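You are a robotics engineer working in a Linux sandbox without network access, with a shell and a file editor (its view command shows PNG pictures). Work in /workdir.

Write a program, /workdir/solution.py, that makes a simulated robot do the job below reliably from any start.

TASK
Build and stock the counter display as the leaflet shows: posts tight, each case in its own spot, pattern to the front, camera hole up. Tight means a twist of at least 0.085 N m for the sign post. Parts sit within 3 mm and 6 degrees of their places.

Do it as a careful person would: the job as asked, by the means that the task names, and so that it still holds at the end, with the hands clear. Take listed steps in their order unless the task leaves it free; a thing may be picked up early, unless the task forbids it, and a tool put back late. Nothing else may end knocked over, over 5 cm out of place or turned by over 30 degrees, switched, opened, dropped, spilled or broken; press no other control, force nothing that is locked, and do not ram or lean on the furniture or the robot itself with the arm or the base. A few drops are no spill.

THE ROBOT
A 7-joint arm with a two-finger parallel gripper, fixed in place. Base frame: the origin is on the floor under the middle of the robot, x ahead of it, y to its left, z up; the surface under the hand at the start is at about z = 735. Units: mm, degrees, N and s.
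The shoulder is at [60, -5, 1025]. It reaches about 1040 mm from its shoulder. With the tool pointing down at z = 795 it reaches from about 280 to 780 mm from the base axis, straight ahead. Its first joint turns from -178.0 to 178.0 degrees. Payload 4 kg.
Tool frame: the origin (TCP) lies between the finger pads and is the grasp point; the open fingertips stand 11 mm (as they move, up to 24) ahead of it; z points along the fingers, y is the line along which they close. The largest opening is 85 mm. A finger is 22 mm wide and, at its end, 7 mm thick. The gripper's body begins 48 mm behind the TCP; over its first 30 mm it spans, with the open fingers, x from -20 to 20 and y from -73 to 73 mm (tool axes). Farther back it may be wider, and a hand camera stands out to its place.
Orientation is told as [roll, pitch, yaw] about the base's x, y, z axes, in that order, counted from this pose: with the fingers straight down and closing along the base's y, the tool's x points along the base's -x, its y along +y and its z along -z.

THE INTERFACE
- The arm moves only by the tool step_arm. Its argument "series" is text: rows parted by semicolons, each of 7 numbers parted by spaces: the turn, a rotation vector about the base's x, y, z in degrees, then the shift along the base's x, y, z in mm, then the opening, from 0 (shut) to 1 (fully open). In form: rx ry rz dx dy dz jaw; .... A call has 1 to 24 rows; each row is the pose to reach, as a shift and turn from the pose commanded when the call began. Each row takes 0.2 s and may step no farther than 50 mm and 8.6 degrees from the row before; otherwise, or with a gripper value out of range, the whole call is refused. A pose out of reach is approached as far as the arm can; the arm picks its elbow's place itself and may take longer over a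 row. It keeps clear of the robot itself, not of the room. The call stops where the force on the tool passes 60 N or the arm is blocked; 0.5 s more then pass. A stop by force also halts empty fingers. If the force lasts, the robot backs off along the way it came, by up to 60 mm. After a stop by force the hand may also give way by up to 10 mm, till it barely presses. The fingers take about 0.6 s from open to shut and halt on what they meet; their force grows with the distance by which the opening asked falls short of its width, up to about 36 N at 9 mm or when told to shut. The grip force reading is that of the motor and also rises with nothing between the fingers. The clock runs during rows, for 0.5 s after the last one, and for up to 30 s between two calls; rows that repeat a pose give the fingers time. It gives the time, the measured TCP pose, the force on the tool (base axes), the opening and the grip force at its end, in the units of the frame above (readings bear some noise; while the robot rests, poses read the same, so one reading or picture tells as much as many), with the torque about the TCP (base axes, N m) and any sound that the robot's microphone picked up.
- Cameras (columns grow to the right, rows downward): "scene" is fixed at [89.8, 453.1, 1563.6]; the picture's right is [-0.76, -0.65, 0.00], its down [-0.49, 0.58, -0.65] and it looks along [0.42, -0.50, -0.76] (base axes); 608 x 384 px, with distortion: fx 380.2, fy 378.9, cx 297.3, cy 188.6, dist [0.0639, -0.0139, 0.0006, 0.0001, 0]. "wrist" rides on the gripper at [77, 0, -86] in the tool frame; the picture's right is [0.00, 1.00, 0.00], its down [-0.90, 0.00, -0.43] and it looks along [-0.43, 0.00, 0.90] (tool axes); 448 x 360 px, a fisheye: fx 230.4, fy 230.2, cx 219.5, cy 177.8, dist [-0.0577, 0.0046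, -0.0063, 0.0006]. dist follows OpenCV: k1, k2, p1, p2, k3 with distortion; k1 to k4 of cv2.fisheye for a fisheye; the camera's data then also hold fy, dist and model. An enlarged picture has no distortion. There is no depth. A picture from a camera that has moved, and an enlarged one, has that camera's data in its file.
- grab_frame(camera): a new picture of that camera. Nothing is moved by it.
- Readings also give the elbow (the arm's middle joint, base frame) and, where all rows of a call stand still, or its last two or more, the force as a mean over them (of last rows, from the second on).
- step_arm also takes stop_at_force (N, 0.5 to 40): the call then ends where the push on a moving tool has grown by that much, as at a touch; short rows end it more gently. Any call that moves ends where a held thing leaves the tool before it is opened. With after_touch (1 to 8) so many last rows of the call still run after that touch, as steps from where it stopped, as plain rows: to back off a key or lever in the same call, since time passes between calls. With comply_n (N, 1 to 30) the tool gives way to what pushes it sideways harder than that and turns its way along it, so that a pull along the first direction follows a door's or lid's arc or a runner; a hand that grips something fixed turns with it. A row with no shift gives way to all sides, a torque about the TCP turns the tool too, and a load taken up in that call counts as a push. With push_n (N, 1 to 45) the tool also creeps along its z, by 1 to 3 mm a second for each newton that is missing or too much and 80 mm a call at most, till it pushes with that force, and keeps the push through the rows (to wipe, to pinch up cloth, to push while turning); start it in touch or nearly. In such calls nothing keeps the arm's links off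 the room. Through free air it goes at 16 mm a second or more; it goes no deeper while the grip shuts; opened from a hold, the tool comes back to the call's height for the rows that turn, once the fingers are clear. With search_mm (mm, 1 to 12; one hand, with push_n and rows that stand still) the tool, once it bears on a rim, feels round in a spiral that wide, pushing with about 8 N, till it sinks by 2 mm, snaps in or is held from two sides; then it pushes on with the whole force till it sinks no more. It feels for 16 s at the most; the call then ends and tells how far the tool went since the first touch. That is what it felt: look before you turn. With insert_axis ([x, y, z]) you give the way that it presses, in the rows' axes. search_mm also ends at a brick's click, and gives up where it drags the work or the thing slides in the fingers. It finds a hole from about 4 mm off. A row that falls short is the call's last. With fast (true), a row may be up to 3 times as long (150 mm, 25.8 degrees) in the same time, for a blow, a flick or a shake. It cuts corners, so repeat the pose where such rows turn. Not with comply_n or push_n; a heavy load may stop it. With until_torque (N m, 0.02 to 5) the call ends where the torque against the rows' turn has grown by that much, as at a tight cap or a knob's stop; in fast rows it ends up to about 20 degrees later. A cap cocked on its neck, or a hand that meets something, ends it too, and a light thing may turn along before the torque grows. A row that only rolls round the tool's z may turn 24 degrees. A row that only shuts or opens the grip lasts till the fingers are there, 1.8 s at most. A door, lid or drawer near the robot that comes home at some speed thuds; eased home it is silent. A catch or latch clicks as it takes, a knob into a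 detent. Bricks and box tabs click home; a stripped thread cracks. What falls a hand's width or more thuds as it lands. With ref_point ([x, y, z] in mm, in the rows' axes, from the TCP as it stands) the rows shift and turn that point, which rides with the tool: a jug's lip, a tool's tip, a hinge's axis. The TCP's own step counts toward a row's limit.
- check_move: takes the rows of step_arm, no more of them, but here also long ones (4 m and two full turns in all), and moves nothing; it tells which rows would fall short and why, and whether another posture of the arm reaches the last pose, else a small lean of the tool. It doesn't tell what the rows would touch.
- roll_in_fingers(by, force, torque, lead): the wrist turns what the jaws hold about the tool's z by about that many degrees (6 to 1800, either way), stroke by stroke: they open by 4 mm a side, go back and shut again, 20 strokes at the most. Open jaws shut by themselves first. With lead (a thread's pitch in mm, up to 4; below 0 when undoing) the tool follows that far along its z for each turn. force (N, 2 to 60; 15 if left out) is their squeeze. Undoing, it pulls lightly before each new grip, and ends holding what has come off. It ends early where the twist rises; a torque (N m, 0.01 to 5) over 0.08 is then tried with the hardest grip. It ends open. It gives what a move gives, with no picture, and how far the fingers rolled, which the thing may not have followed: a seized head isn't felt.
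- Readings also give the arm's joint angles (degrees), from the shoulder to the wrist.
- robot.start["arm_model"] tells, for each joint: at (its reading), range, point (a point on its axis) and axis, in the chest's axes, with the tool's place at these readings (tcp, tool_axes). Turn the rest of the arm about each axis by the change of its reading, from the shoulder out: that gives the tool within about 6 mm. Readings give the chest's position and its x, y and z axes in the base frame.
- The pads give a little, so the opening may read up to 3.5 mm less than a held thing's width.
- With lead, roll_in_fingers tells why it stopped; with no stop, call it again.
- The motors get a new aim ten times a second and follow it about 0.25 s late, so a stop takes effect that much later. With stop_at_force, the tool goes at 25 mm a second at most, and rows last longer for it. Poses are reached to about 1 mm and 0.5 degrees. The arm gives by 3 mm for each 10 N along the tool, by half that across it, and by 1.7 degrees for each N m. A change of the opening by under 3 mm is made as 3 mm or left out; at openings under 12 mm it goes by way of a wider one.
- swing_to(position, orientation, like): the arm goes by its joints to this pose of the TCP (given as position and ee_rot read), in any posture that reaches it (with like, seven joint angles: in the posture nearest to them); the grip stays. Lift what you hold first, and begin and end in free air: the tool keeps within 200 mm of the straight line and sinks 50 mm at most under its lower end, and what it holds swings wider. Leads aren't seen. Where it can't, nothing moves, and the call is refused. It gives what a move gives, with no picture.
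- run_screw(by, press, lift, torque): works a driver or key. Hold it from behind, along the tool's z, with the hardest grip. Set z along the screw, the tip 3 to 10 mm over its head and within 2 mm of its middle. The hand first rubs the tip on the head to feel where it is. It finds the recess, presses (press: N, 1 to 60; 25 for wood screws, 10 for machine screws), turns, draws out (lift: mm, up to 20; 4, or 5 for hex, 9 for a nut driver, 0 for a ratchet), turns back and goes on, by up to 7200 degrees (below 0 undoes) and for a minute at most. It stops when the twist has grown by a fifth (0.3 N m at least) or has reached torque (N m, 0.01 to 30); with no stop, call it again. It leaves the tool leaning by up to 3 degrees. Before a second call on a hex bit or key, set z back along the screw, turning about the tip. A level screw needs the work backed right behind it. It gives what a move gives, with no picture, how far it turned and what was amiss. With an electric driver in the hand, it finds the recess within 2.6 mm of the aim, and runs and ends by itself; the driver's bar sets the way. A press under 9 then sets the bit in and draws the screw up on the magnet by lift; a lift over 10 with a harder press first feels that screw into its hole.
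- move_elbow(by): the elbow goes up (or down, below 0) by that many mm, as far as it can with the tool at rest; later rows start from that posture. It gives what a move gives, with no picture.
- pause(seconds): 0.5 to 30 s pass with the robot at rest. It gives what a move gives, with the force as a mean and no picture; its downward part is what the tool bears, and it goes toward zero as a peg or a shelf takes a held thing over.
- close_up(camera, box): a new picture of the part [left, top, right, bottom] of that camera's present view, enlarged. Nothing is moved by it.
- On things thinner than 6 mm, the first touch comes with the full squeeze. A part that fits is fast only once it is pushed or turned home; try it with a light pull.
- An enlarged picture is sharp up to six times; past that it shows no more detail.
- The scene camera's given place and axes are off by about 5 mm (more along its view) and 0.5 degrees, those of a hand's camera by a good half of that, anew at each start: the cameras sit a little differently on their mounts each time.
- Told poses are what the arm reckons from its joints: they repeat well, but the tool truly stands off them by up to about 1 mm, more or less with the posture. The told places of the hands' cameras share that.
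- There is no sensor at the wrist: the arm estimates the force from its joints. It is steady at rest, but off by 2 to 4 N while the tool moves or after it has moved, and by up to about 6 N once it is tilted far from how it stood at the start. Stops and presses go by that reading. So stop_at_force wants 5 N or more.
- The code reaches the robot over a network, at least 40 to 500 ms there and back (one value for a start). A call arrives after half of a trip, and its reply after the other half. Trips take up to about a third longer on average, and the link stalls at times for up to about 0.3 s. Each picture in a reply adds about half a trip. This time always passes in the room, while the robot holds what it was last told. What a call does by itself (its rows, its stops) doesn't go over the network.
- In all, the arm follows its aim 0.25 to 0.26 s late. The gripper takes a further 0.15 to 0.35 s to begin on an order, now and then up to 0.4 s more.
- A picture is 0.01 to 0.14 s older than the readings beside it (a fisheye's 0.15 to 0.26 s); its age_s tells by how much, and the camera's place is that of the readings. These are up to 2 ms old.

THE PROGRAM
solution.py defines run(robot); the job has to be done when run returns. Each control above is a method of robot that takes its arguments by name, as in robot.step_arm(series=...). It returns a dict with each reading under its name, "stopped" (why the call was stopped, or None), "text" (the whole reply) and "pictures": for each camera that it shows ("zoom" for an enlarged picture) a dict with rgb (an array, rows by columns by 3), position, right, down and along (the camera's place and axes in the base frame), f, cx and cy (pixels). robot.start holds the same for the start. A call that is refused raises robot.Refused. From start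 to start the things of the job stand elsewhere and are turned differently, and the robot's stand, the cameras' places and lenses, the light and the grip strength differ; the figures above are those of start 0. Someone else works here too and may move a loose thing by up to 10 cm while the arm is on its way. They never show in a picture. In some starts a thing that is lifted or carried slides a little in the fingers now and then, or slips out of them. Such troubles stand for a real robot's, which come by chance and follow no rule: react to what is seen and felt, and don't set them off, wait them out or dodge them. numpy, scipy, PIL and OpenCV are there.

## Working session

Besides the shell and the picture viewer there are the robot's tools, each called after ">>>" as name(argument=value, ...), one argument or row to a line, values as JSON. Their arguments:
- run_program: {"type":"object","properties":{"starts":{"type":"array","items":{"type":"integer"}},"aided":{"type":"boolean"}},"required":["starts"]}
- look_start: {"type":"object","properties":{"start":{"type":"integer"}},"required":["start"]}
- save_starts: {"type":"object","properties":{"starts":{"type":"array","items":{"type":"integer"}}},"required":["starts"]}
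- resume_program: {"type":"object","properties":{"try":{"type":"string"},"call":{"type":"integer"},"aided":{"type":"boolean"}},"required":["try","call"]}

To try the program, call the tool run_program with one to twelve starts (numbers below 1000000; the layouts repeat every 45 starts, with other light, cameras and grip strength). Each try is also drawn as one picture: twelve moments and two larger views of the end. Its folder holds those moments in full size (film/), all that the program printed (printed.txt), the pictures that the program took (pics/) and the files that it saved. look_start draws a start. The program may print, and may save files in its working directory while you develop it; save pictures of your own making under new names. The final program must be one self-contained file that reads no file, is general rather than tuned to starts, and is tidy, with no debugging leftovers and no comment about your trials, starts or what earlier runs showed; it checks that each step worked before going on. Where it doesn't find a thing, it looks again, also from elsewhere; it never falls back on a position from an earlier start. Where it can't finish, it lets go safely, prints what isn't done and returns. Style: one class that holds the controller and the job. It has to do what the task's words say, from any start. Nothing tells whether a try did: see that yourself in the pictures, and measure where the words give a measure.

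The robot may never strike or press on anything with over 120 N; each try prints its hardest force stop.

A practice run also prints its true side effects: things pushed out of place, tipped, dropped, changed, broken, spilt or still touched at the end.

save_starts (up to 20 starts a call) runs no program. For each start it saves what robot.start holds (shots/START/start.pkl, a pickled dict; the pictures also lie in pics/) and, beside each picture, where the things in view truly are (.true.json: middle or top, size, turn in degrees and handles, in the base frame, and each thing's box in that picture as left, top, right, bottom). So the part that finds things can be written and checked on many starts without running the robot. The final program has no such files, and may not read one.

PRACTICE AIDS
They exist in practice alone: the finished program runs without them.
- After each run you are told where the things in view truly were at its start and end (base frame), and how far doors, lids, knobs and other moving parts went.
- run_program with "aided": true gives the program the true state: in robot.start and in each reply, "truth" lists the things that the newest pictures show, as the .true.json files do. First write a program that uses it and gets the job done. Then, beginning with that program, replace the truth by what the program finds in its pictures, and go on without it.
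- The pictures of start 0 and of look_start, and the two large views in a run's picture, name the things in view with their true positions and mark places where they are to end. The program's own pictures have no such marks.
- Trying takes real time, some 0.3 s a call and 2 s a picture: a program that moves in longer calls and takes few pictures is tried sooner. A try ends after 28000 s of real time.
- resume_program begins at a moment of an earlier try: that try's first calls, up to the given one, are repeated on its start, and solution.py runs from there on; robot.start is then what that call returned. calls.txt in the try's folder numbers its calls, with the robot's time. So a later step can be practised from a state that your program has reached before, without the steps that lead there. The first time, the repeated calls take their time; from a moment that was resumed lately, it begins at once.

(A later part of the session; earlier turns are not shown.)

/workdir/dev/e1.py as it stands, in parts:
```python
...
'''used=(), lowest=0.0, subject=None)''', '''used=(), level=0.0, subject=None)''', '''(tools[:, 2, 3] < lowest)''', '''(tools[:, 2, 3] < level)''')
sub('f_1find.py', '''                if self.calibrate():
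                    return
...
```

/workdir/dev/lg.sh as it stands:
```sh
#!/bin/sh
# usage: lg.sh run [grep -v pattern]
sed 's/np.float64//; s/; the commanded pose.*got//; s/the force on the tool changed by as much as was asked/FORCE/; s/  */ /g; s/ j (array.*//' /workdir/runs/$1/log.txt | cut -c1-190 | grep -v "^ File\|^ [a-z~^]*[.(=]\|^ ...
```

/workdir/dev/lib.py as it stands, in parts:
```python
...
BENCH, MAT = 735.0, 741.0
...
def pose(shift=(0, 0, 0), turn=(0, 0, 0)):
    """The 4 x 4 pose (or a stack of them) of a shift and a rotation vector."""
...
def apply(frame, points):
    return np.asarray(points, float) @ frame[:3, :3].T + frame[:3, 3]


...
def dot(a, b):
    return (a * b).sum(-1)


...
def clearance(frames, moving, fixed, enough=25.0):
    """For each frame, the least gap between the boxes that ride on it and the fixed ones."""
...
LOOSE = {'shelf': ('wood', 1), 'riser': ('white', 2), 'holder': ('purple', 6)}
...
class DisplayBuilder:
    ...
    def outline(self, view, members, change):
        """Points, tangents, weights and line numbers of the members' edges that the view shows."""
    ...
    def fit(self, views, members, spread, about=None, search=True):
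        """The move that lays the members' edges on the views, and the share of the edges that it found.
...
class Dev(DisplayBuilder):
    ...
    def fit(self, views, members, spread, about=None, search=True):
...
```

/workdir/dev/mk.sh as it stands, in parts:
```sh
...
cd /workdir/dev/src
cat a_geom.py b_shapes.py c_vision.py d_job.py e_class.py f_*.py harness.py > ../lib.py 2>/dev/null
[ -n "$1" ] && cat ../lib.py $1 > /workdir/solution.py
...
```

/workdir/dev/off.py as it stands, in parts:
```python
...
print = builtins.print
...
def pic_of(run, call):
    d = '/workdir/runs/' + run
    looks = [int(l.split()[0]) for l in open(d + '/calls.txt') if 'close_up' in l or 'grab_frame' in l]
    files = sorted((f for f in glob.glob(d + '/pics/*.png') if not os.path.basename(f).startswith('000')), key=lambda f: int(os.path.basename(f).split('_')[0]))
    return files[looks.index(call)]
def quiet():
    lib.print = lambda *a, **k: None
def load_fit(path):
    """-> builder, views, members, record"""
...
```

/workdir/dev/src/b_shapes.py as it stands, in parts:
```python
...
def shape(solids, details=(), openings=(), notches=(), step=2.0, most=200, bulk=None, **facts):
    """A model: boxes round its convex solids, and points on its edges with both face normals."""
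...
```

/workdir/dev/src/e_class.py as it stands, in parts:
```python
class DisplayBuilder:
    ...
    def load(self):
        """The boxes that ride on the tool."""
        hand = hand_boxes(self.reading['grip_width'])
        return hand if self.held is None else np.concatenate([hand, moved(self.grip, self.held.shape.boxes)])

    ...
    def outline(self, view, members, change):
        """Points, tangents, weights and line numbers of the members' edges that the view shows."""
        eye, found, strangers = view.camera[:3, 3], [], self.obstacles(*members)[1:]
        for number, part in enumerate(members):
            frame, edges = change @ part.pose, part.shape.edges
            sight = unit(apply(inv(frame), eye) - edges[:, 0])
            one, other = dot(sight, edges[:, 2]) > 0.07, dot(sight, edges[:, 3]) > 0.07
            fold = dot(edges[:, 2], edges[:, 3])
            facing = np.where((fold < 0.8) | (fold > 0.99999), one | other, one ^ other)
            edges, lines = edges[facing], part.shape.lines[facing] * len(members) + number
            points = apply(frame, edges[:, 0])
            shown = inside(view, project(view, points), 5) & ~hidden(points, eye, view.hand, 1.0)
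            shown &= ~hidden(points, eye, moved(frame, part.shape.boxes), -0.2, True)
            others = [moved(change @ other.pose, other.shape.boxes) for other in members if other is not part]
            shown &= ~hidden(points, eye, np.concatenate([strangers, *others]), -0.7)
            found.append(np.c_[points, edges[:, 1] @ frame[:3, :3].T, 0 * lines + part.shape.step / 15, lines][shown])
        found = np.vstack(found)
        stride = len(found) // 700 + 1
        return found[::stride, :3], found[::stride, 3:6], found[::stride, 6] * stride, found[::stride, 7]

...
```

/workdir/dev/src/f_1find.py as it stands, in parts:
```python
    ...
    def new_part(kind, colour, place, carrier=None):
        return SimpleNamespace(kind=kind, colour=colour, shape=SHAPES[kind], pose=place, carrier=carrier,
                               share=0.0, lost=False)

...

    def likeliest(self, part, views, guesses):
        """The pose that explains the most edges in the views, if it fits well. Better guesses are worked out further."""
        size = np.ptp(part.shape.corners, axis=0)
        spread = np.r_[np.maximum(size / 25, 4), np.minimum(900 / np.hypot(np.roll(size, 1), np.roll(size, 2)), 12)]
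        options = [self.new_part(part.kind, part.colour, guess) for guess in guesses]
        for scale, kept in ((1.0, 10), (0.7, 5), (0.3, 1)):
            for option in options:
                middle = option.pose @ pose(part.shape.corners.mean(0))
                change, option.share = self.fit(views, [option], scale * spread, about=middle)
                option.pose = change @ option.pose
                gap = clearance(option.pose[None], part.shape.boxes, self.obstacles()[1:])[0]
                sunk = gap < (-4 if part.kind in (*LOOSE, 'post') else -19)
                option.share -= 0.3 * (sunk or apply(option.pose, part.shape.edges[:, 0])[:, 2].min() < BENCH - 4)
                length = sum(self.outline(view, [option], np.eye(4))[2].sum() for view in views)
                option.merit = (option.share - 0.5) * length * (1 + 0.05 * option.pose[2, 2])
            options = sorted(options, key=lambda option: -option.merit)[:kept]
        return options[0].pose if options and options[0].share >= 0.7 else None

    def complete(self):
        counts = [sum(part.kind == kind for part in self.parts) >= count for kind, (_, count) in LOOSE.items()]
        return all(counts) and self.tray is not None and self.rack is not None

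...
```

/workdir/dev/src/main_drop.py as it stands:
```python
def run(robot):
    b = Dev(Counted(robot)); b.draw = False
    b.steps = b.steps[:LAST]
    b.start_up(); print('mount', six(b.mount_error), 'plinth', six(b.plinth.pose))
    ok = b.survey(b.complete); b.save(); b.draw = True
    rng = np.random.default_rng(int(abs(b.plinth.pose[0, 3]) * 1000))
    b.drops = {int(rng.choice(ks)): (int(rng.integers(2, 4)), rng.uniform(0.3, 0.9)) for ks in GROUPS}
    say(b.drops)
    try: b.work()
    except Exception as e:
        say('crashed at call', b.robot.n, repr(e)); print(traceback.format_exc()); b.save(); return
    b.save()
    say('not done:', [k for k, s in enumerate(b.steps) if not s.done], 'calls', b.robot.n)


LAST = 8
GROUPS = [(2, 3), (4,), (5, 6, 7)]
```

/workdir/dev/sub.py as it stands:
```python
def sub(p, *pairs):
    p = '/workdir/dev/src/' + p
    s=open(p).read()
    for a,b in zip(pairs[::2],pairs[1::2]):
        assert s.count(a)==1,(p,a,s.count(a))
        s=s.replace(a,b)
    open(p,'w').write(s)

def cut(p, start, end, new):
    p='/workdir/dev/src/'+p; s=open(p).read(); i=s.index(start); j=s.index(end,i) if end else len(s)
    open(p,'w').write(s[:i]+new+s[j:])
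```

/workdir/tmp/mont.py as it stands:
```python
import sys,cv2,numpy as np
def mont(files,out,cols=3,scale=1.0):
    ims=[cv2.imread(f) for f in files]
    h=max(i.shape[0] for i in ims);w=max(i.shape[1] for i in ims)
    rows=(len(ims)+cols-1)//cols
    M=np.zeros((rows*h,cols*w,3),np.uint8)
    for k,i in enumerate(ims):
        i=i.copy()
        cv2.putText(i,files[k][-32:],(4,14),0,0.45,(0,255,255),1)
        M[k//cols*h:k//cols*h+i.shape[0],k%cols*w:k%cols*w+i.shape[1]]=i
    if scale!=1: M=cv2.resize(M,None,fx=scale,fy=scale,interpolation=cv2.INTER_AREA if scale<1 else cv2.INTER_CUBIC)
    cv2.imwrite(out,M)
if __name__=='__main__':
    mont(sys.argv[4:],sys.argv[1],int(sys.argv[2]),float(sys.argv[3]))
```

View /workdir/tmp/m.png

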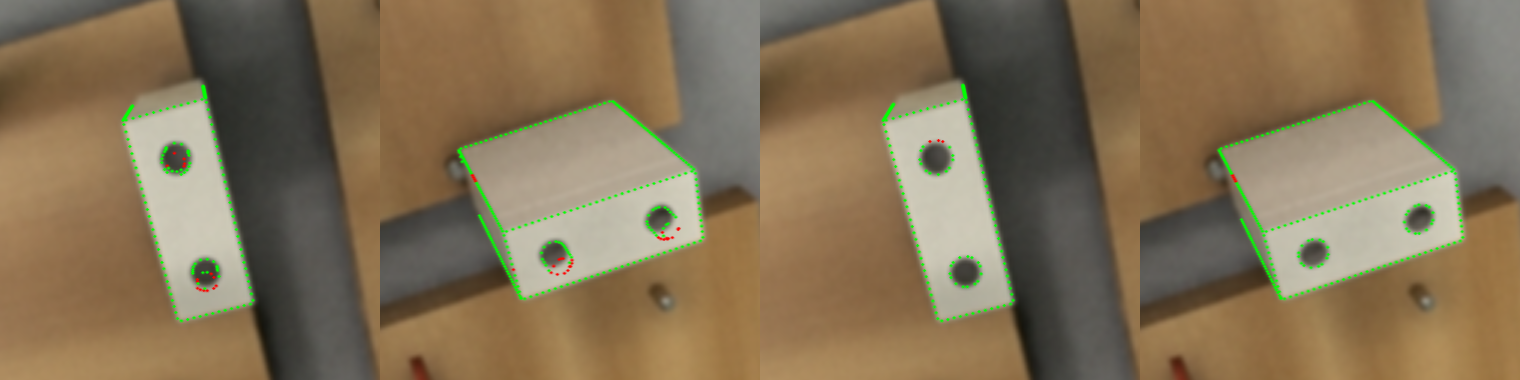

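```bash
cd /workdir/dev; python - <<'E'
from sub import *
cut('f_1find.py', "    def likeliest(", "    def complete(", '''    def likeliest(self, part, views, guesses):
        """The pose that explains the most edges, if it fits well. Good guesses are refined, and tried end for end."""
        size, middle = np.ptp(part.shape.corners, axis=0), pose(part.shape.corners.mean(0))
        spread = np.r_[np.maximum(size / 25, 4), np.minimum(900 / np.hypot(np.roll(size, 1), np.roll(size, 2)), 12)]
        flips = middle @ pose(turn=180 * np.eye(4, 3)) @ inv(middle)
        obstacles, options = self.obstacles()[1:], []
        for scale, by_chance, kept in ((1.0, 0.5, 10), (0.7, 0.55, 3), (0.3, 0.65, 1)):
            options = [self.new_part(part.kind, part.colour, guess) for guess in guesses]
            for option in options:
                change, option.share = self.fit(views, [option], scale * spread, about=option.pose @ middle)
                option.pose = change @ option.pose
                gap = clearance(option.pose[None], part.shape.boxes, obstacles)[0]
                sunk = gap < (-4 if part.kind in (*LOOSE, 'post') else -19)
                option.share -= 0.3 * (sunk or apply(option.pose, part.shape.edges[:, 0])[:, 2].min() < BENCH - 4)
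                length = sum(self.outline(view, [option], np.eye(4))[2].sum() for view in views)
                option.merit = (option.share - by_chance) * length * (1 + 0.02 * option.pose[2, 2])
            options = sorted(options, key=lambda option: -option.merit)[:kept]
            guesses = [option.pose @ flip for option in options for flip in flips[0 if kept == 3 else 3:]]
        return options[0].pose if options and options[0].share >= 0.7 else None

''')
E
./mk.sh main_drop.py; for r in ../runs/030_* ../runs/029_* ../runs/028_*; do grep -B3 "NOTE found" $r/log.txt | grep -o "^ *\[[0-9]*\] fit#[0-9]* [a-z]*" | awk -v r=$(basename $r) '{gsub(/[][]/,"",$1); print r":"$1, $3}' | sort -u; done
```

```text
030_start1:128 riser
030_start10:174 riser
030_start10:310 riser
030_start10:409 shelf
030_start12:165 riser
030_start12:222 riser
030_start12:257 riser
030_start6:199 riser
030_start6:298 shelf
```

```bash
cd /workdir/dev; python - <<'E'
from sub import *
sub('f_1find.py', "flips[0 if kept == 3 else 3:]]", "flips]", "(1.0, 0.5, 10)", "(1.0, 0.5, 8)")
E
./mk.sh main_drop.py; python t24.py 030_start1:128 030_start10:174 030_start10:310 030_start12:165 030_start12:222 030_start12:257 030_start6:199 030_start6:298
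```

```text
030_start1:128 riser 194 0.95 [ -33. -123.   -1.] [ 0.31  0.95 -0.01] | cost 230 parks [0. 1. 0.] w 67.0 hold [-10.  13.  33.] [-0.05 -1.    0.  ] tool [ -11.   10. -136.] t 3 19 3
030_start10:174 riser 193 0.90 [ 281. -133.  -17.] [-0.01  0.    1.  ] | cost 0 w 46 hold [ 0.  0. 62.] [ 0.  0. -1.] tool [  0.  -0. 171.] t 3 18 0
030_start10:310 riser 194 0.99 [153.  41.  68.] [-0.  0. -1.] | cost 228 parks [ 1.  0. -0.] w 18.0 hold [25. -0.  9.] [-0.71  0.    0.71] tool [ 31. -32.  44.] t 3 16 2
030_start12:165 riser 193 0.88 [ 259. -130.  -17.] [0. 0. 1.] | cost 0 w 46 hold [ 0.  0. 62.] [ 0.  0. -1.] tool [   0.   -0. -166.] t 3 17 0
030_start12:222 riser 194 0.91 [ 258. -172.   -8.] [-0.01  1.   -0.01] | cost 21 w 46 hold [-0. 16. 63.] [-0.   -0.71 -0.71] tool [-39. -23. 120.] t 3 17 0
030_start12:257 riser 194 0.78 [ 191. -137.   -0.] [-0.36 -0.93 -0.  ] | cost 227 parks [0. 0. 1.] w 46.0 hold [ -7. -14.  24.] [-0.    0.71 -0.7 ] tool [-37. -20. 128.] t 3 18 3
030_start6:199 riser 194 0.92 [230. -89.  25.] [-0.94  0.01 -0.35] | cost 223 parks [-1.  0. -0.] w 18.0 hold [-30.  -0.  22.] [ 0.94 -0.    0.35] tool [  -0.   -0. -136.] t 2 16 4
030_start6:298 shelf 130 0.95 [  -1. -153.  -18.] [0. 0. 1.] | cost 2 w 46 hold [ 2.  0. 25.] [-0.1  -0.   -0.99] tool [  5.   3. -60.] t 9 15 0
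```

View /workdir/tmp/m.png

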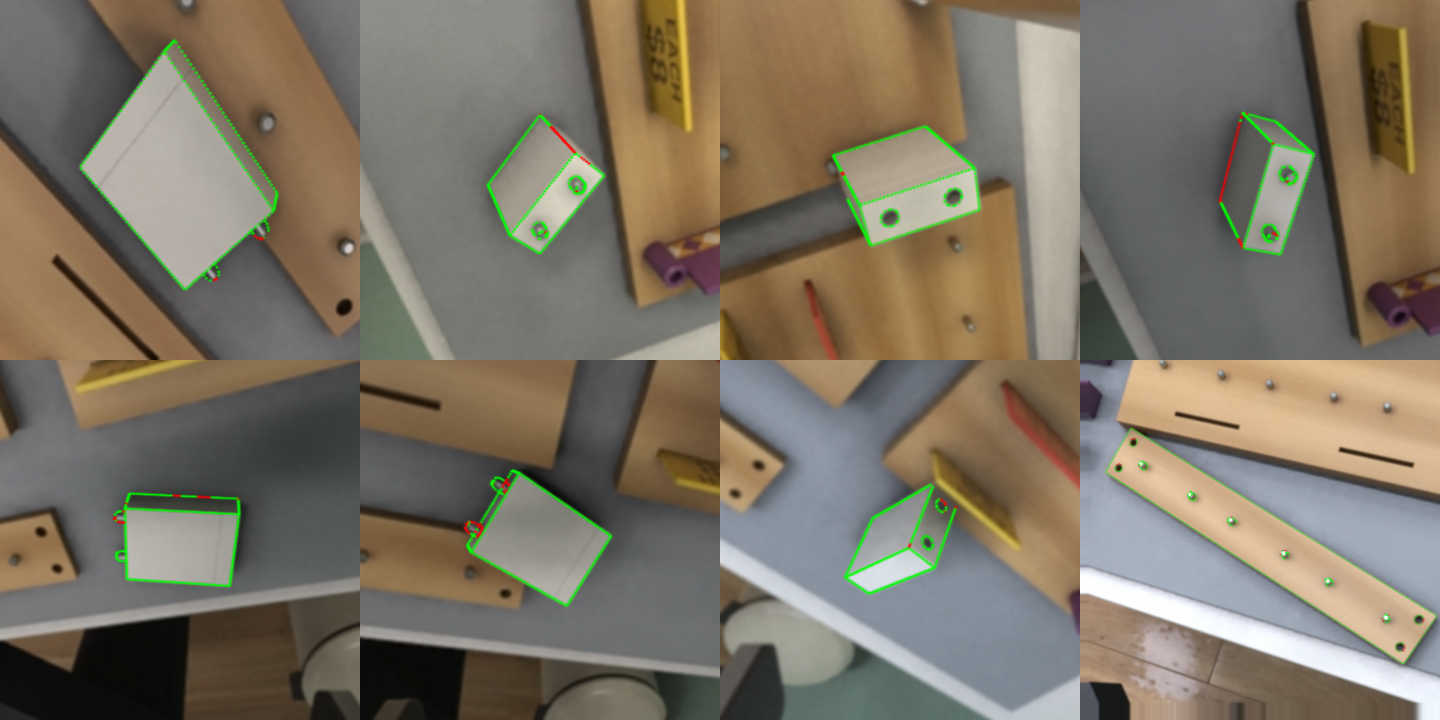

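>>> run_program(
  starts=[6,1,10,12],
)

```text
start 6: the program ran to its end; ended at 1529 s after 524 calls; force stops 0; side effects: none; picture: runs/031_start6/film.png
truly, at the start (base frame, mm): display plinth middle [471.0, 358.0, 756.0], turned -45.0 degrees; white riser middle [614.0, -3.0, 774.0], turned 142.0 degrees; white riser middle [543.0, 57.0, 774.0], turned -10.0 degrees; display shelf middle [362.0, 248.0, 749.0], turned -45.0 degrees; header sign middle [730.0, 115.0, 782.0], turned 45.0 degrees; yellow price card middle [595.0, 142.0, 770.0], turned -45.0 degrees; red offer card middle [631.0, 178.0, 770.0], turned -45.0 degrees; purple case holder middle [181.0, 406.0, 754.0], turned -45.0 degrees; teal wave phone case middle [189.0, 606.0, 822.0], turned -45.0 degrees; purple case holder middle [216.0, 441.0, 754.0], turned -45.0 degrees; orange dotted phone case middle [83.0, 499.0, 822.0], turned -45.0 degrees; purple case holder middle [251.0, 477.0, 754.0], turned -45.0 degrees; yellow star phone case middle [224.0, 641.0, 822.0], turned -45.0 degrees; purple case holder middle [286.0, 512.0, 754.0], turned -45.0 degrees; white heart phone case middle [118.0, 535.0, 822.0], turned -45.0 degrees; purple case holder middle [584.0, 460.0, 752.0], turned -140.0 degrees
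truly, at the end (base frame, mm): display plinth middle [473.0, 360.0, 756.0], turned -44.0 degrees; white riser middle [599.0, 275.0, 792.0], turned 136.0 degrees; white riser middle [385.0, 484.0, 792.0], turned 136.0 degrees; display shelf middle [492.0, 380.0, 827.0], turned -44.0 degrees; header sign middle [730.0, 115.0, 782.0], turned 45.0 degrees; yellow price card middle [595.0, 142.0, 770.0], turned -45.0 degrees; red offer card middle [631.0, 178.0, 770.0], turned -45.0 degrees; purple case holder middle [564.0, 310.0, 842.0], turned -45.0 degrees; teal wave phone case middle [189.0, 606.0, 822.0], turned -45.0 degrees; purple case holder middle [216.0, 441.0, 754.0], turned -45.0 degrees; orange dotted phone case middle [83.0, 499.0, 822.0], turned -45.0 degrees; purple case holder middle [251.0, 477.0, 754.0], turned -45.0 degrees; yellow star phone case middle [224.0, 641.0, 822.0], turned -45.0 degrees; purple case holder middle [286.0, 512.0, 754.0], turned -45.0 degrees; white heart phone case middle [118.0, 535.0, 822.0], turned -45.0 degrees; purple case holder middle [492.0, 380.0, 842.0], turned 136.0 degrees
{3: (3, 0.7136906205448454), 4: (3, 0.8993290295439027), 6: (2, 0.5228115711090735)}
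1 post post: the part was not seen from close by
1 post [74] found [276.  67.  -5.] up [-0.01 -0.    1.  ]
1 post post: the part was not seen from close by
1 post [91] found [276.  68.  -4.] up [-0.01 -0.    1.  ]
1 post post: the part was not seen from close by
1 post [108] found [277.  68.  -5.] up [0. 0. 1.]
1 post post: the part was not seen from close by
1 post [126] found [277.  68.  -4.] up [-0.01 -0.    1.  ]
1 post post: the part was not seen from close by
1 post [144] found [276.  68.  -4.] up [-0. -0.  1.]
1 post [174] caught 12
3 riser [249] DROP riser: the part slipped out
3 riser [260] found [180. -16. -17.] up [0. 0. 1.]
4 shelf [315] DROP shelf: the part slipped out
4 shelf [326] found [ -6. -56.   4.] up [ 0.01 -0.14  0.99]
6 holder [422] DROP holder: the part slipped out
6 holder [432] found [ 10. 157. -21.] up [-0.06 -0.03  1.  ]
not done: [] calls 524

start 1: the program ran to its end; ended at 1360 s after 535 calls; force stops 0; side effects: none; picture: runs/031_start1/film.png
truly, at the start (base frame, mm): display plinth middle [371.0, 379.0, 756.0], turned -45.0 degrees; white riser middle [510.0, 52.0, 774.0], turned -52.0 degrees; white riser middle [397.0, 69.0, 774.0], turned 0.0 degrees; display shelf middle [260.0, 270.0, 749.0], turned -45.0 degrees; header sign middle [627.0, 133.0, 782.0], turned 45.0 degrees; yellow price card middle [493.0, 162.0, 770.0], turned -45.0 degrees; red offer card middle [529.0, 197.0, 770.0], turned -45.0 degrees; purple case holder middle [90.0, 425.0, 754.0], turned 125.0 degrees; teal wave phone case middle [92.0, 630.0, 822.0], turned -45.0 degrees; purple case holder middle [117.0, 465.0, 754.0], turned -45.0 degrees; orange dotted phone case middle [-15.0, 525.0, 822.0], turned -45.0 degrees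; purple case holder middle [153.0, 501.0, 754.0], turned -45.0 degrees; yellow star phone case middle [128.0, 665.0, 822.0], turned -45.0 degrees; purple case holder middle [188.0, 536.0, 754.0], turned -45.0 degrees; white heart phone case middle [21.0, 560.0, 822.0], turned -45.0 degrees; purple case holder middle [224.0, 571.0, 754.0], turned -45.0 degrees
truly, at the end (base frame, mm): display plinth middle [371.0, 380.0, 756.0], turned -45.0 degrees; white riser middle [497.0, 293.0, 792.0], turned -45.0 degrees; white riser middle [285.0, 506.0, 792.0], turned 135.0 degrees; display shelf middle [391.0, 400.0, 827.0], turned -45.0 degrees; header sign middle [627.0, 133.0, 782.0], turned 45.0 degrees; yellow price card middle [493.0, 162.0, 770.0], turned -45.0 degrees; red offer card middle [529.0, 197.0, 770.0], turned -45.0 degrees; purple case holder middle [90.0, 425.0, 754.0], turned 125.0 degrees; teal wave phone case middle [92.0, 630.0, 822.0], turned -45.0 degrees; purple case holder middle [117.0, 465.0, 754.0], turned -45.0 degrees; orange dotted phone case middle [-15.0, 525.0, 822.0], turned -45.0 degrees; purple case holder middle [153.0, 501.0, 754.0], turned -45.0 degrees; yellow star phone case middle [128.0, 665.0, 822.0], turned -45.0 degrees; purple case holder middle [462.0, 329.0, 842.0], turned -45.0 degrees; white heart phone case middle [21.0, 560.0, 822.0], turned -45.0 degrees; purple case holder middle [392.0, 400.0, 842.0], turned -46.0 degrees
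{2: (3, 0.42372400632696594), 4: (3, 0.40219828410803793), 5: (3, 0.7044114944315917)}
1 post [90] caught 11
2 riser [126] DROP riser: the part slipped out
2 riser [136] found [  15. -172.   19.] up [-0.97 -0.11 -0.23]
2 riser [147] cost 222 parks [173] cost 173 parks
3 riser [235] LEFT riser: the part slipped out
3 riser [244] found [ 332. -130.  -18.] up [0. 0. 1.]
4 shelf [302] DROP shelf: the part slipped out
4 shelf [312] found [   4. -105.   -3.] up [-0.11 -0.09  0.99]
5 holder [378] DROP holder: the part slipped out
5 holder [391] found [-121.   45.   70.] up [-0.  0.  1.]
6 holder holder: the fingers did not close on the part
not done: [] calls 535

start 10: the program ran to its end; ended at 1692 s after 447 calls; force stops 0; side effects: none; picture: runs/031_start10/film.png
truly, at the start (base frame, mm): display plinth middle [474.0, 339.0, 756.0], turned -45.0 degrees; white riser middle [600.0, 16.0, 774.0], turned 8.0 degrees; white riser middle [559.0, 81.0, 774.0], turned 8.0 degrees; display shelf middle [364.0, 230.0, 749.0], turned -45.0 degrees; header sign middle [732.0, 95.0, 782.0], turned 45.0 degrees; yellow price card middle [598.0, 124.0, 770.0], turned -45.0 degrees; red offer card middle [633.0, 159.0, 770.0], turned -45.0 degrees; purple case holder middle [184.0, 389.0, 754.0], turned -45.0 degrees; teal wave phone case middle [193.0, 589.0, 822.0], turned -45.0 degrees; purple case holder middle [219.0, 424.0, 754.0], turned -45.0 degrees; orange dotted phone case middle [87.0, 483.0, 822.0], turned -45.0 degrees; purple case holder middle [255.0, 460.0, 754.0], turned -45.0 degrees; yellow star phone case middle [228.0, 624.0, 822.0], turned -45.0 degrees; purple case holder middle [284.0, 520.0, 754.0], turned -81.0 degrees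; white heart phone case middle [122.0, 518.0, 822.0], turned -45.0 degrees; purple case holder middle [588.0, 509.0, 748.0], turned 37.0 degrees
truly, at the end (base frame, mm): display plinth middle [474.0, 341.0, 756.0], turned -45.0 degrees; white riser middle [601.0, 256.0, 792.0], turned -44.0 degrees; white riser middle [387.0, 467.0, 792.0], turned 136.0 degrees; header sign middle [732.0, 95.0, 782.0], turned 45.0 degrees; yellow price card middle [598.0, 124.0, 770.0], turned -45.0 degrees; red offer card middle [632.0, 158.0, 770.0], turned -45.0 degrees; purple case holder middle [184.0, 389.0, 754.0], turned -45.0 degrees; teal wave phone case middle [193.0, 589.0, 822.0], turned -45.0 degrees; purple case holder middle [219.0, 424.0, 754.0], turned -45.0 degrees; orange dotted phone case middle [87.0, 483.0, 822.0], turned -45.0 degrees; purple case holder middle [255.0, 460.0, 754.0], turned -45.0 degrees; yellow star phone case middle [228.0, 624.0, 822.0], turned -45.0 degrees; purple case holder middle [284.0, 520.0, 754.0], turned -81.0 degrees; white heart phone case middle [122.0, 518.0, 822.0], turned -45.0 degrees; purple case holder middle [588.0, 509.0, 748.0], turned 37.0 degrees; blue flower phone case middle [264.0, 660.0, 822.0], turned -45.0 degrees
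{3: (3, 0.7162337699780421), 4: (3, 0.526408422064683), 5: (2, 0.8555124564871213)}
1 post post: the part was not seen from close by
1 post [87] found [276.  68.  -1.] up [0. 0. 1.]
1 post [106] slid [ 0.2  1.1 -6.2 -0.  -0.1  0. ]
3 riser [176] DROP riser: the part slipped out
3 riser [187] found [173.   5. -11.] up [0.   0.59 0.81]
4 shelf [244] DROP shelf: the part slipped out
4 shelf [255] found [ -4. -88.  10.] up [ 0.09  0.12 -0.99]
4 shelf [274] cost 232 parks shelf: the part was not seen from close by
4 shelf shelf: the part was not found
4 shelf [373] found [-195. -210.   35.] up [-0.   -1.    0.02]
4 shelf shelf: the part was not seen from close by
4 shelf [407] found [-334. -264.   19.] up [-0.02  0.04 -1.  ]
4 shelf shelf: the part was not seen from close by
not done: [4, 5, 6, 7] calls 447

start 12: the program ran to its end; ended at 962 s after 305 calls; force stops 0; side effects: none; picture: runs/031_start12/film.png
truly, at the start (base frame, mm): display plinth middle [332.0, 410.0, 756.0], turned -45.0 degrees; white riser middle [268.0, 172.0, 774.0], turned -150.0 degrees; white riser middle [451.0, 35.0, 774.0], turned 73.0 degrees; display shelf middle [223.0, 301.0, 749.0], turned -45.0 degrees; header sign middle [590.0, 166.0, 782.0], turned 45.0 degrees; yellow price card middle [456.0, 194.0, 770.0], turned -45.0 degrees; red offer card middle [491.0, 230.0, 770.0], turned -45.0 degrees; purple case holder middle [42.0, 460.0, 754.0], turned -45.0 degrees; teal wave phone case middle [51.0, 660.0, 822.0], turned -45.0 degrees; purple case holder middle [78.0, 495.0, 754.0], turned -45.0 degrees; orange dotted phone case middle [-55.0, 553.0, 822.0], turned -45.0 degrees; purple case holder middle [113.0, 530.0, 754.0], turned -45.0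 degrees; yellow star phone case middle [87.0, 695.0, 822.0], turned -45.0 degrees; purple case holder middle [148.0, 566.0, 754.0], turned -45.0 degrees; white heart phone case middle [-19.0, 589.0, 822.0], turned -45.0 degrees; purple case holder middle [192.0, 644.0, 754.0], turned -171.0 degrees
truly, at the end (base frame, mm): display plinth middle [333.0, 412.0, 756.0], turned -45.0 degrees; white riser middle [246.0, 537.0, 792.0], turned 135.0 degrees; white riser middle [460.0, 327.0, 793.0], turned -44.0 degrees; display shelf middle [293.0, 351.0, 789.0], turned 162.0 degrees; header sign middle [590.0, 166.0, 782.0], turned 45.0 degrees; yellow price card middle [456.0, 194.0, 770.0], turned -45.0 degrees; red offer card middle [491.0, 230.0, 770.0], turned -45.0 degrees; purple case holder middle [42.0, 460.0, 754.0], turned -45.0 degrees; teal wave phone case middle [51.0, 660.0, 822.0], turned -45.0 degrees; purple case holder middle [78.0, 495.0, 754.0], turned -45.0 degrees; orange dotted phone case middle [-55.0, 553.0, 822.0], turned -45.0 degrees; purple case holder middle [113.0, 530.0, 754.0], turned -45.0 degrees; yellow star phone case middle [87.0, 695.0, 822.0], turned -45.0 degrees; purple case holder middle [148.0, 566.0, 754.0], turned -45.0 degrees; white heart phone case middle [-19.0, 589.0, 822.0], turned -45.0 degrees; purple case holder middle [192.0, 644.0, 754.0], turned -171.0 degrees
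{3: (2, 0.8936707104623756), 4: (3, 0.6094725076871461), 5: (2, 0.4994068868169391)}
3 riser [153] DROP riser: the part slipped out
3 riser [164] found [ 260. -128.  -17.] up [0. 0. 1.]
4 shelf [224] DROP shelf: the part slipped out
4 shelf [252] found [ 4. 63. -7.] up [-0.01  0.01 -1.  ]
4 shelf shelf: the part cannot be gripped where it lies
4 shelf shelf: the part cannot be gripped where it lies
4 shelf shelf: the part cannot be gripped where it lies
4 shelf shelf: the part cannot be gripped where it lies
4 shelf shelf: the part cannot be gripped where it lies
4 shelf shelf: the part cannot be gripped where it lies
not done: [4, 5, 6, 7] calls 305
```

```bash
cd /workdir/dev; ./lg.sh 031_start6 | sed -n '/=== step 1 /,$p' | head -24; ls ../runs/031_start6/ov | grep post | head -20; grep -c "post: the part was not seen from close" ../runs/0{27,28,29,30}_*/log.txt
```

```text
=== step 1 post None install
 [64] fit#103 tray 0.99 d=[-1. -0.21 0.2 -0. -0. -0.03] -> [686.14 158.42 756.62 0. -0. -44.71]
 [65] fit#104 post 0.68 d=[ 0.68 -0.99 -0.03 0.04 0.29 0. ] -> [713.92 213.95 756.58 0.15 0.26 -44.71]
post: the part was not seen from close by
=== step 1 post None track_down
 [74] fit#105 post 0.69 d=[-0.27 0.58 -2.66 -1.01 -0.19 0.13] -> [ 714.44 211.88 1013.03 75.62 163. 1.43]
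 [74] fit#106 post 0.53 d=[-0.29 -0.23 0.3 -0.01 0.36 -0.08] -> [ 715.31 213.86 1010.09 163.34 -75.43 0.04]
 [74] fit#107 post 0.87 d=[ 0.01 0.01 -0.04 0. -0. -0.2 ] -> [714.79 213.72 753.35 0.08 0.3 -49.85]
 [74] fit#108 post 0.86 d=[-0. -0. -0.01 -0. 0. -0.19] -> [714.79 213.72 753.38 0.36 -0.1 130.16]
 [74] fit#109 post 0.69 d=[-0.27 0.58 -2.66 -1.01 -0.19 0.13] -> [ 714.44 211.88 1013.03 75.62 163. 1.43]
 [74] fit#110 post 0.53 d=[-0.29 -0.23 0.3 -0.01 0.36 -0.08] -> [ 715.31 213.86 1010.09 163.34 -75.43 0.04]
 [74] fit#111 post 0.87 d=[ 0.01 0.01 -0.04 0. -0. -0.2 ] -> [714.79 213.72 753.35 0.08 0.3 -49.85]
 [74] fit#112 post 0.86 d=[-0. -0. -0.01 -0. 0. -0.19] -> [714.79 213.72 753.38 0.36 -0.1 130.16]
 [74] fit#113 post 0.66 d=[-0.42 0. 0.58 0.09 0.28 -0.02] -> [ 714.87 213.41 1009.87 -165.4 70.81 -0. ]
 [74] fit#114 post 0.60 d=[0.41 0.18 0.45 0.11 0.12 0.04] -> [ 715.96 213.2 1010. -70.75 -165.03 -0.07]
 [74] fit#115 post 0.85 d=[ 0.01 -0.03 0.01 0.01 0. 0.07] -> [714.72 213.72 753.46 0.37 -0.11 133.69]
 [74] fit#116 post 0.86 d=[ 0. 0.05 -0.03 -0.01 -0. -0.13] -> [714.75 213.73 753.42 0.09 0.3 -46.51]
 NOTE found [276. 67. -5.] up [-0.01 -0. 1. ]
=== step 0 post None check
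 [76] fit#117 plinth 0.94 d=[-0.17 -0.67 -0.38 0. 0. 0.05] -> [470.07 359.19 758.17 0. 0. -44.51]
 [77] fit#118 post 0.70 d=[ 2.2 0.87 0.02 -0.01 0.02 -0.02] -> [461.39 468.49 758.19 -0. 0.02 -44.53]
 [77] fit#119 post 0.79 d=[ 1.92 -0.14 0.02 -0.25 0.1 -0. ] -> [460.49 467.97 758.19 -0.2 0.19 -44.51]
 inspected post [-0. 0. 0. 0. -0. -0.] on plinth [-85. 71. 0. 0. -0. -0.]
=== step 1 post None install
033_96_post0.jpg
042_97_post0.jpg
045_99_post0.jpg
045_99_post1.jpg
061_102_post0.jpg
065_104_post0.jpg
074_105_post0.jpg
074_105_post1.jpg
074_106_post0.jpg
074_106_post1.jpg
074_107_post0.jpg
074_107_post1.jpg
074_108_post0.jpg
074_108_post1.jpg
074_109_post0.jpg
074_109_post1.jpg
074_110_post0.jpg
074_110_post1.jpg
074_111_post0.jpg
074_111_post1.jpg
../runs/027_start2/log.txt:0
../runs/027_start3/log.txt:0
../runs/028_start1/log.txt:0
../runs/028_start2/log.txt:0
../runs/028_start3/log.txt:0
../runs/028_start4/log.txt:0
../runs/029_start11/log.txt:0
../runs/029_start15/log.txt:0
../runs/029_start2/log.txt:0
../runs/029_start5/log.txt:0
../runs/029_start6/log.txt:0
../runs/029_start7/log.txt:0
../runs/029_start8/log.txt:0
../runs/029_start9/log.txt:0
../runs/030_start1/log.txt:0
../runs/030_start10/log.txt:0
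../runs/030_start12/log.txt:0
../runs/030_start6/log.txt:0
```

```bash
cd /workdir/dev; grep -h "fit#[0-9]* post " ../runs/0{28,29,30,31}_*/log.txt | awk '{print $4}' | sort -n | uniq -c | tr '\n' ' ' | tr -s ' '; echo; for r in ../runs/0{29,30,31}_*; do echo $r $(grep -B1 "take post" $r/log.txt | grep -o "post 0\.[0-9]*"); done; python ../tmp/mont.py ../tmp/m.png 3 0.55 ../runs/031_start6/ov/033_96_post0.jpg ../runs/031_start6/ov/065_104_post0.jpg ../runs/031_start6/ov/077_118_post0.jpg
```

```text
 1 0.28 1 0.32 1 0.33 1 0.36 1 0.38 1 0.38/0.37 1 0.39 1 0.41 1 0.41/0.39 1 0.42 2 0.44/0.40 2 0.45/0.41 1 0.48/0.43 1 0.48/0.45 1 0.48/0.47 1 0.50/0.48 1 0.52 1 0.52/0.49 4 0.53 2 0.55 5 0.56 3 0.57 1 0.57/0.53 1 0.58 3 0.59 6 0.60 4 0.61 4 0.62 1 0.63 6 0.64 7 0.65 5 0.66 3 0.67 5 0.68 6 0.69 6 0.70 4 0.71 3 0.72 1 0.73 6 0.74 7 0.75 1 0.75/0.77 6 0.76 7 0.77 1 0.77/0.79 4 0.78 1 0.78/0.80 13 0.79 1 0.79/0.79 1 0.79/0.80 14 0.80 1 0.80/0.84 16 0.81 1 0.81/0.82 18 0.82 1 0.82/0.80 24 0.83 20 0.84 1 0.84/0.86 19 0.85 1 0.85/0.83 24 0.86 2 0.86/0.85 1 0.86/0.87 20 0.87 1 0.87/0.86 1 0.87/0.87 1 0.87/0.88 8 0.88 8 0.89 1 0.89/0.91 12 0.90 1 0.90/0.91 7 0.91 1 0.91/0.91 11 0.92 1 0.92/0.91 1 0.92/0.92 2 0.92/0.93 7 0.93 2 0.93/0.93 6 0.94 1 0.94/0.95 6 0.95 2 0.95/0.96 4 0.96 2 0.96/0.96 2 0.97 2 0.99 
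../runs/029_start11 post 0.88 post 0.87
../runs/029_start15 post 0.84 post 0.87
../runs/029_start2 post 0.91
../runs/029_start5 post 0.92 post 0.86
../runs/029_start6 post 0.83
../runs/029_start7 post 0.93 post 0.85
../runs/029_start8 post 0.86 post 0.84
../runs/029_start9 post 0.88 post 0.84
../runs/030_start1 post 0.90 post 0.82
../runs/030_start10 post 0.81 post 0.75
../runs/030_start12 post 0.89 post 0.86
../runs/030_start6 post 0.77 post 0.73
../runs/031_start1 post 0.87 post 0.83
../runs/031_start10 post 0.79 post 0.80
../runs/031_start12 post 0.88 post 0.83
../runs/031_start6 post 0.74 post 0.75
```

View /workdir/tmp/m.png

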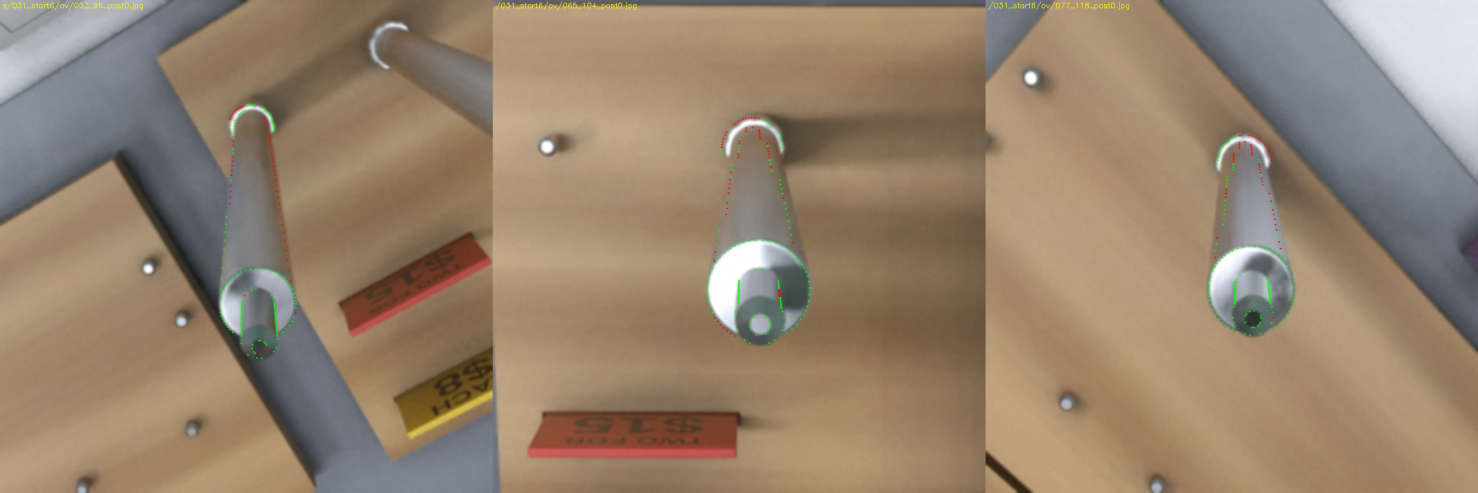

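```bash
cd /workdir/dev; cat > t27.py <<'E'
from off import *
quiet()
kind=sys.argv[1]; out=[]
for f in sorted(sum((glob.glob(f'/workdir/runs/{r}/fits/*_{kind}.pkl') for r in sys.argv[3:]),[])):
    d=pickle.load(open(f,'rb'))
    if len(d['members'])>1 or d['held'] or len(d['views'])>1: continue
    b,views,m,d=load_fit(f); b.held=None
    ch,sh=b.fit(views,m,d['spread'],d['frame'],d['search'])
    out.append((f,sh,ch@m[0].pose,m[0].shape.face[2]))
pickle.dump(out,open(sys.argv[2],'wb'))
print(len(out),np.percentile([o[1] for o in out],[0,5,25,50,75]))
E
python t27.py post /tmp/a.pkl '031_*' '029_start6'; python t27.py case /tmp/ac.pkl '029_start[56]'
python - <<'E'
from sub import *
sub('e_class.py', """            one, other = dot(sight, edges[:, 2]) > 0.07, dot(sight, edges[:, 3]) > 0.07
            fold = dot(edges[:, 2], edges[:, 3])
            facing = np.where((fold < 0.8) | (fold > 0.99999), one | other, one ^ other)
""", """            one, other, fold = dot(sight, edges[:, 2]), dot(sight, edges[:, 3]), dot(edges[:, 2], edges[:, 3])
            facing = np.where((fold < 0.8) | (fold > 0.99999), np.maximum(one, other) > 0.07, one * other < 0)
""")
E
./mk.sh main_drop.py; python t27.py post /tmp/b.pkl '031_*' '029_start6'; python t27.py case /tmp/bc.pkl '029_start[56]'
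python - <<'E'
import pickle,numpy as np
np.set_printoptions(precision=2,suppress=True)
for x,y in (('a','b'),('ac','bc')):
    A=pickle.load(open(f'/tmp/{x}.pkl','rb'));B=pickle.load(open(f'/tmp/{y}.pkl','rb'))
    d=np.array([np.r_[b[1]-a[1],np.abs((b[2]-a[2])@[0,0,a[3],1])[:3]] for a,b in zip(A,B)]); print(np.percentile(d,[0,10,50,90,100],axis=0))
E
```

```text
98 [0.6  0.65 0.74 0.8  0.83]
40 [0.58 0.64 0.74 0.8  0.84]
98 [0.74 0.77 0.84 0.91 0.94]
40 [0.64 0.67 0.72 0.8  0.85]
[[0.   0.   0.   0.  ]
 [0.05 0.01 0.   0.  ]
 [0.1  0.02 0.02 0.01]
 [0.16 0.08 0.06 0.06]
 [0.26 0.24 0.18 0.13]]
[[-0.12  0.    0.    0.  ]
 [-0.06  0.    0.    0.  ]
 [ 0.01  0.04  0.06  0.03]
 [ 0.04  0.25  0.27  0.2 ]
 [ 0.2   0.71  0.71  0.29]]
```

```bash
cd /workdir/dev; ./lg.sh 031_start10 | sed -n '/=== step 4 /,$p' | grep -v "fit#[0-9]* \(holder\|riser\)" | awk '/fit#.* shelf/{c++; if(c>2)next} !/fit#.* shelf/{c=0} 1' | head -50
```

```text
=== step 4 shelf wood install
 [233] fit#197 shelf 0.95 d=[ 0.35 0.29 -0.3 -0. 0.28 -0.09] -> [364.4 229.94 740.14 -0.33 0.14 134.92]
 [234] fit#198 shelf 0.96 d=[ 0.14 0.23 0.24 -0.07 0.18 0.05] -> [364.11 229.91 740.39 -0.24 0. 134.97]
 take shelf wood hold [ 2.28 0. 24.57 0. 6. -0. ] cost 1.5 tool [362.46 231.54 764.95 -4.24 -4.24 134.97]
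 sank, left -0.2 F [-0.3, -0.3, 1.2]
 taken width 46.0 force [-0.9, -0.7, 1.0] [53.5, 33.1, 15.7, 119.3, -5.5, 28.0, -80.2]
 NOTE DROP
shelf: the part slipped out
=== step 4 shelf wood track_down
 NOTE found [ -4. -88. 10.] up [ 0.09 0.12 -0.99]
=== step 3 riser white check
 [257] fit#199 plinth 0.99 d=[-0.18 0.03 -0.09 0. 0. 0.02] -> [473.92 341.98 757.93 0. 0. -44.67]
 inspected riser [-0.5 -0.78 0.06 -0. -0. 0.3 ] on plinth [151.18 27.5 0.06 0. -0. 90.3 ]
=== step 2 riser white check
 [262] fit#201 plinth 0.97 d=[ 0.44 -0.56 0.06 0. -0. 0.03] -> [473.84 341.27 758.08 -0. -0. -44.64]
 inspected riser [-0.08 -0.87 0.2 0. -0. 0.29] on plinth [-149.53 27.92 0.2 0. 0. 90.29]
=== step 1 post None check
 [265] fit#203 plinth 0.95 d=[-0.51 0.75 -0.43 0. -0. 0.03] -> [474.01 342.16 757.59 0. -0. -44.61]
 [266] fit#204 post 0.82 d=[ 0.78 -1.58 -0. 0.01 0.02 -0. ] -> [583.82 331.35 757.59 0.02 0.01 -44.61]
 [266] fit#205 post 0.72 d=[ 0.53 -1.51 -0.08 0.04 0.09 -0. ] -> [583.7 331.58 757.51 0.07 0.07 -44.61]
 inspected post [ 0. -0. 0. -0. -0. -0.] on plinth [85. 71. 0. -0. -0. -0.]
=== step 0 post None check
 [268] fit#206 plinth 0.94 d=[ 0.34 -0.09 -0.33 0. -0. -0. ] -> [474.19 341.86 757.7 0. -0. -44.61]
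 [269] fit#207 post 0.82 d=[ 0.7 -1.31 -0.02 0. 0.02 0.01] -> [463.11 450.68 757.68 0.01 0.01 -44.6 ]
 inspected post [-0. 0. 0. -0. 0. -0.] on plinth [-85. 71. -0. -0. 0. -0.]
=== step 4 shelf wood install
 [274] fit#208 shelf 0.90 d=[-0.11 -0.04 -0.81 -0.12 0.21 0.13] -> [409.49 281.67 768.53 115.82 136.55 13.85]
 take shelf wood hold [ 13.71 -0. -19.91 -0. 144.57 0. ] cost 233.0 parks tool [405.1 292.88 789.5 -28.69 -11.01 -82.82]
 NOTE cost 232 parks
 sank, left -0.6 F [-3.4, -0.4, 1.9]
 taken width 46.0 force [-0.9, 1.2, 0.0] [49.9, 47.9, -11.5, 88.5, 34.8, 69.2, 17.9]
 sank, left 1.1 F [-2.4, 2.1, 4.9]
 let go at [ -5.03 -136.98 143. 110.61 -29.82 110.56] F [-2.4, 2.1, 4.9]
 [302] fit#209 shelf 0.24 d=[ 0.34 3.81 -0.26 -0.04 0.25 2.43] -> [370.66 247.11 901.02 79.4 -63.45 82.54]
shelf: the part was not seen from close by
=== step 4 shelf wood track_down
shelf: the part was not found
=== step 4 shelf wood track_down
 NOTE found [-195. -210. 35.] up [-0. -1. 0.02]
=== step 3 riser white check
 [376] fit#210 plinth 0.98 d=[-0.23 -0.5 -0.16 0. 0. -0.05] -> [473.67 341.67 757.86 0. 0. -44.66]
 inspected riser [ 0. -1.01 0.08 -0. -0. 0.25] on plinth [151.41 28. 0.08 0. -0. 90.25]
=== step 2 riser white check
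 [381] fit#212 plinth 0.98 d=[ 0.83 -0.18 -0.02 0. -0. 0.05] -> [474.13 340.96 758. 0. -0. -44.61]
 inspected riser [ 0.03 -0.7 0.23 0. -0. 0.25] on plinth [-149.7 28.03 0.23 0. 0. 90.25]
=== step 1 post None check
 [384] fit#214 plinth 0.94 d=[-0.73 1.18 -0.47 0. 0. -0.03] -> [474.44 342.31 757.55 0. -0. -44.64]
 [385] fit#215 post 0.83 d=[ 0.76 -1.62 -0. 0.01 0.01 0.01] -> [584.21 331.42 757.55 0.02 0.01 -44.63]
 inspected post [ 0. 0. 0. 0. -0. -0.] on plinth [85. 71. 0. 0. -0. -0.]
=== step 0 post None check
```

```bash
cd /workdir/dev; python - <<'E'
from off import *
L=[]
for run,calls in (('031_start10',range(245,256)),('031_start12',range(225,253))):
    looks=[int(l.split()[0]) for l in open(f'/workdir/runs/{run}/calls.txt') if 'close_up' in l]
    L+=[pic_of(run,c) for c in calls if c in looks]
print(L)
import subprocess; subprocess.run(['python','../tmp/mont.py','../tmp/m.png','4','0.85',*L])
E
```

```text
['/workdir/runs/031_start10/pics/292_zoom.png', '/workdir/runs/031_start10/pics/295_zoom.png', '/workdir/runs/031_start12/pics/266_zoom.png', '/workdir/runs/031_start12/pics/269_zoom.png', '/workdir/runs/031_start12/pics/273_zoom.png', '/workdir/runs/031_start12/pics/275_zoom.png', '/workdir/runs/031_start12/pics/279_zoom.png', '/workdir/runs/031_start12/pics/283_zoom.png', '/workdir/runs/031_start12/pics/286_zoom.png', '/workdir/runs/031_start12/pics/289_zoom.png']
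```

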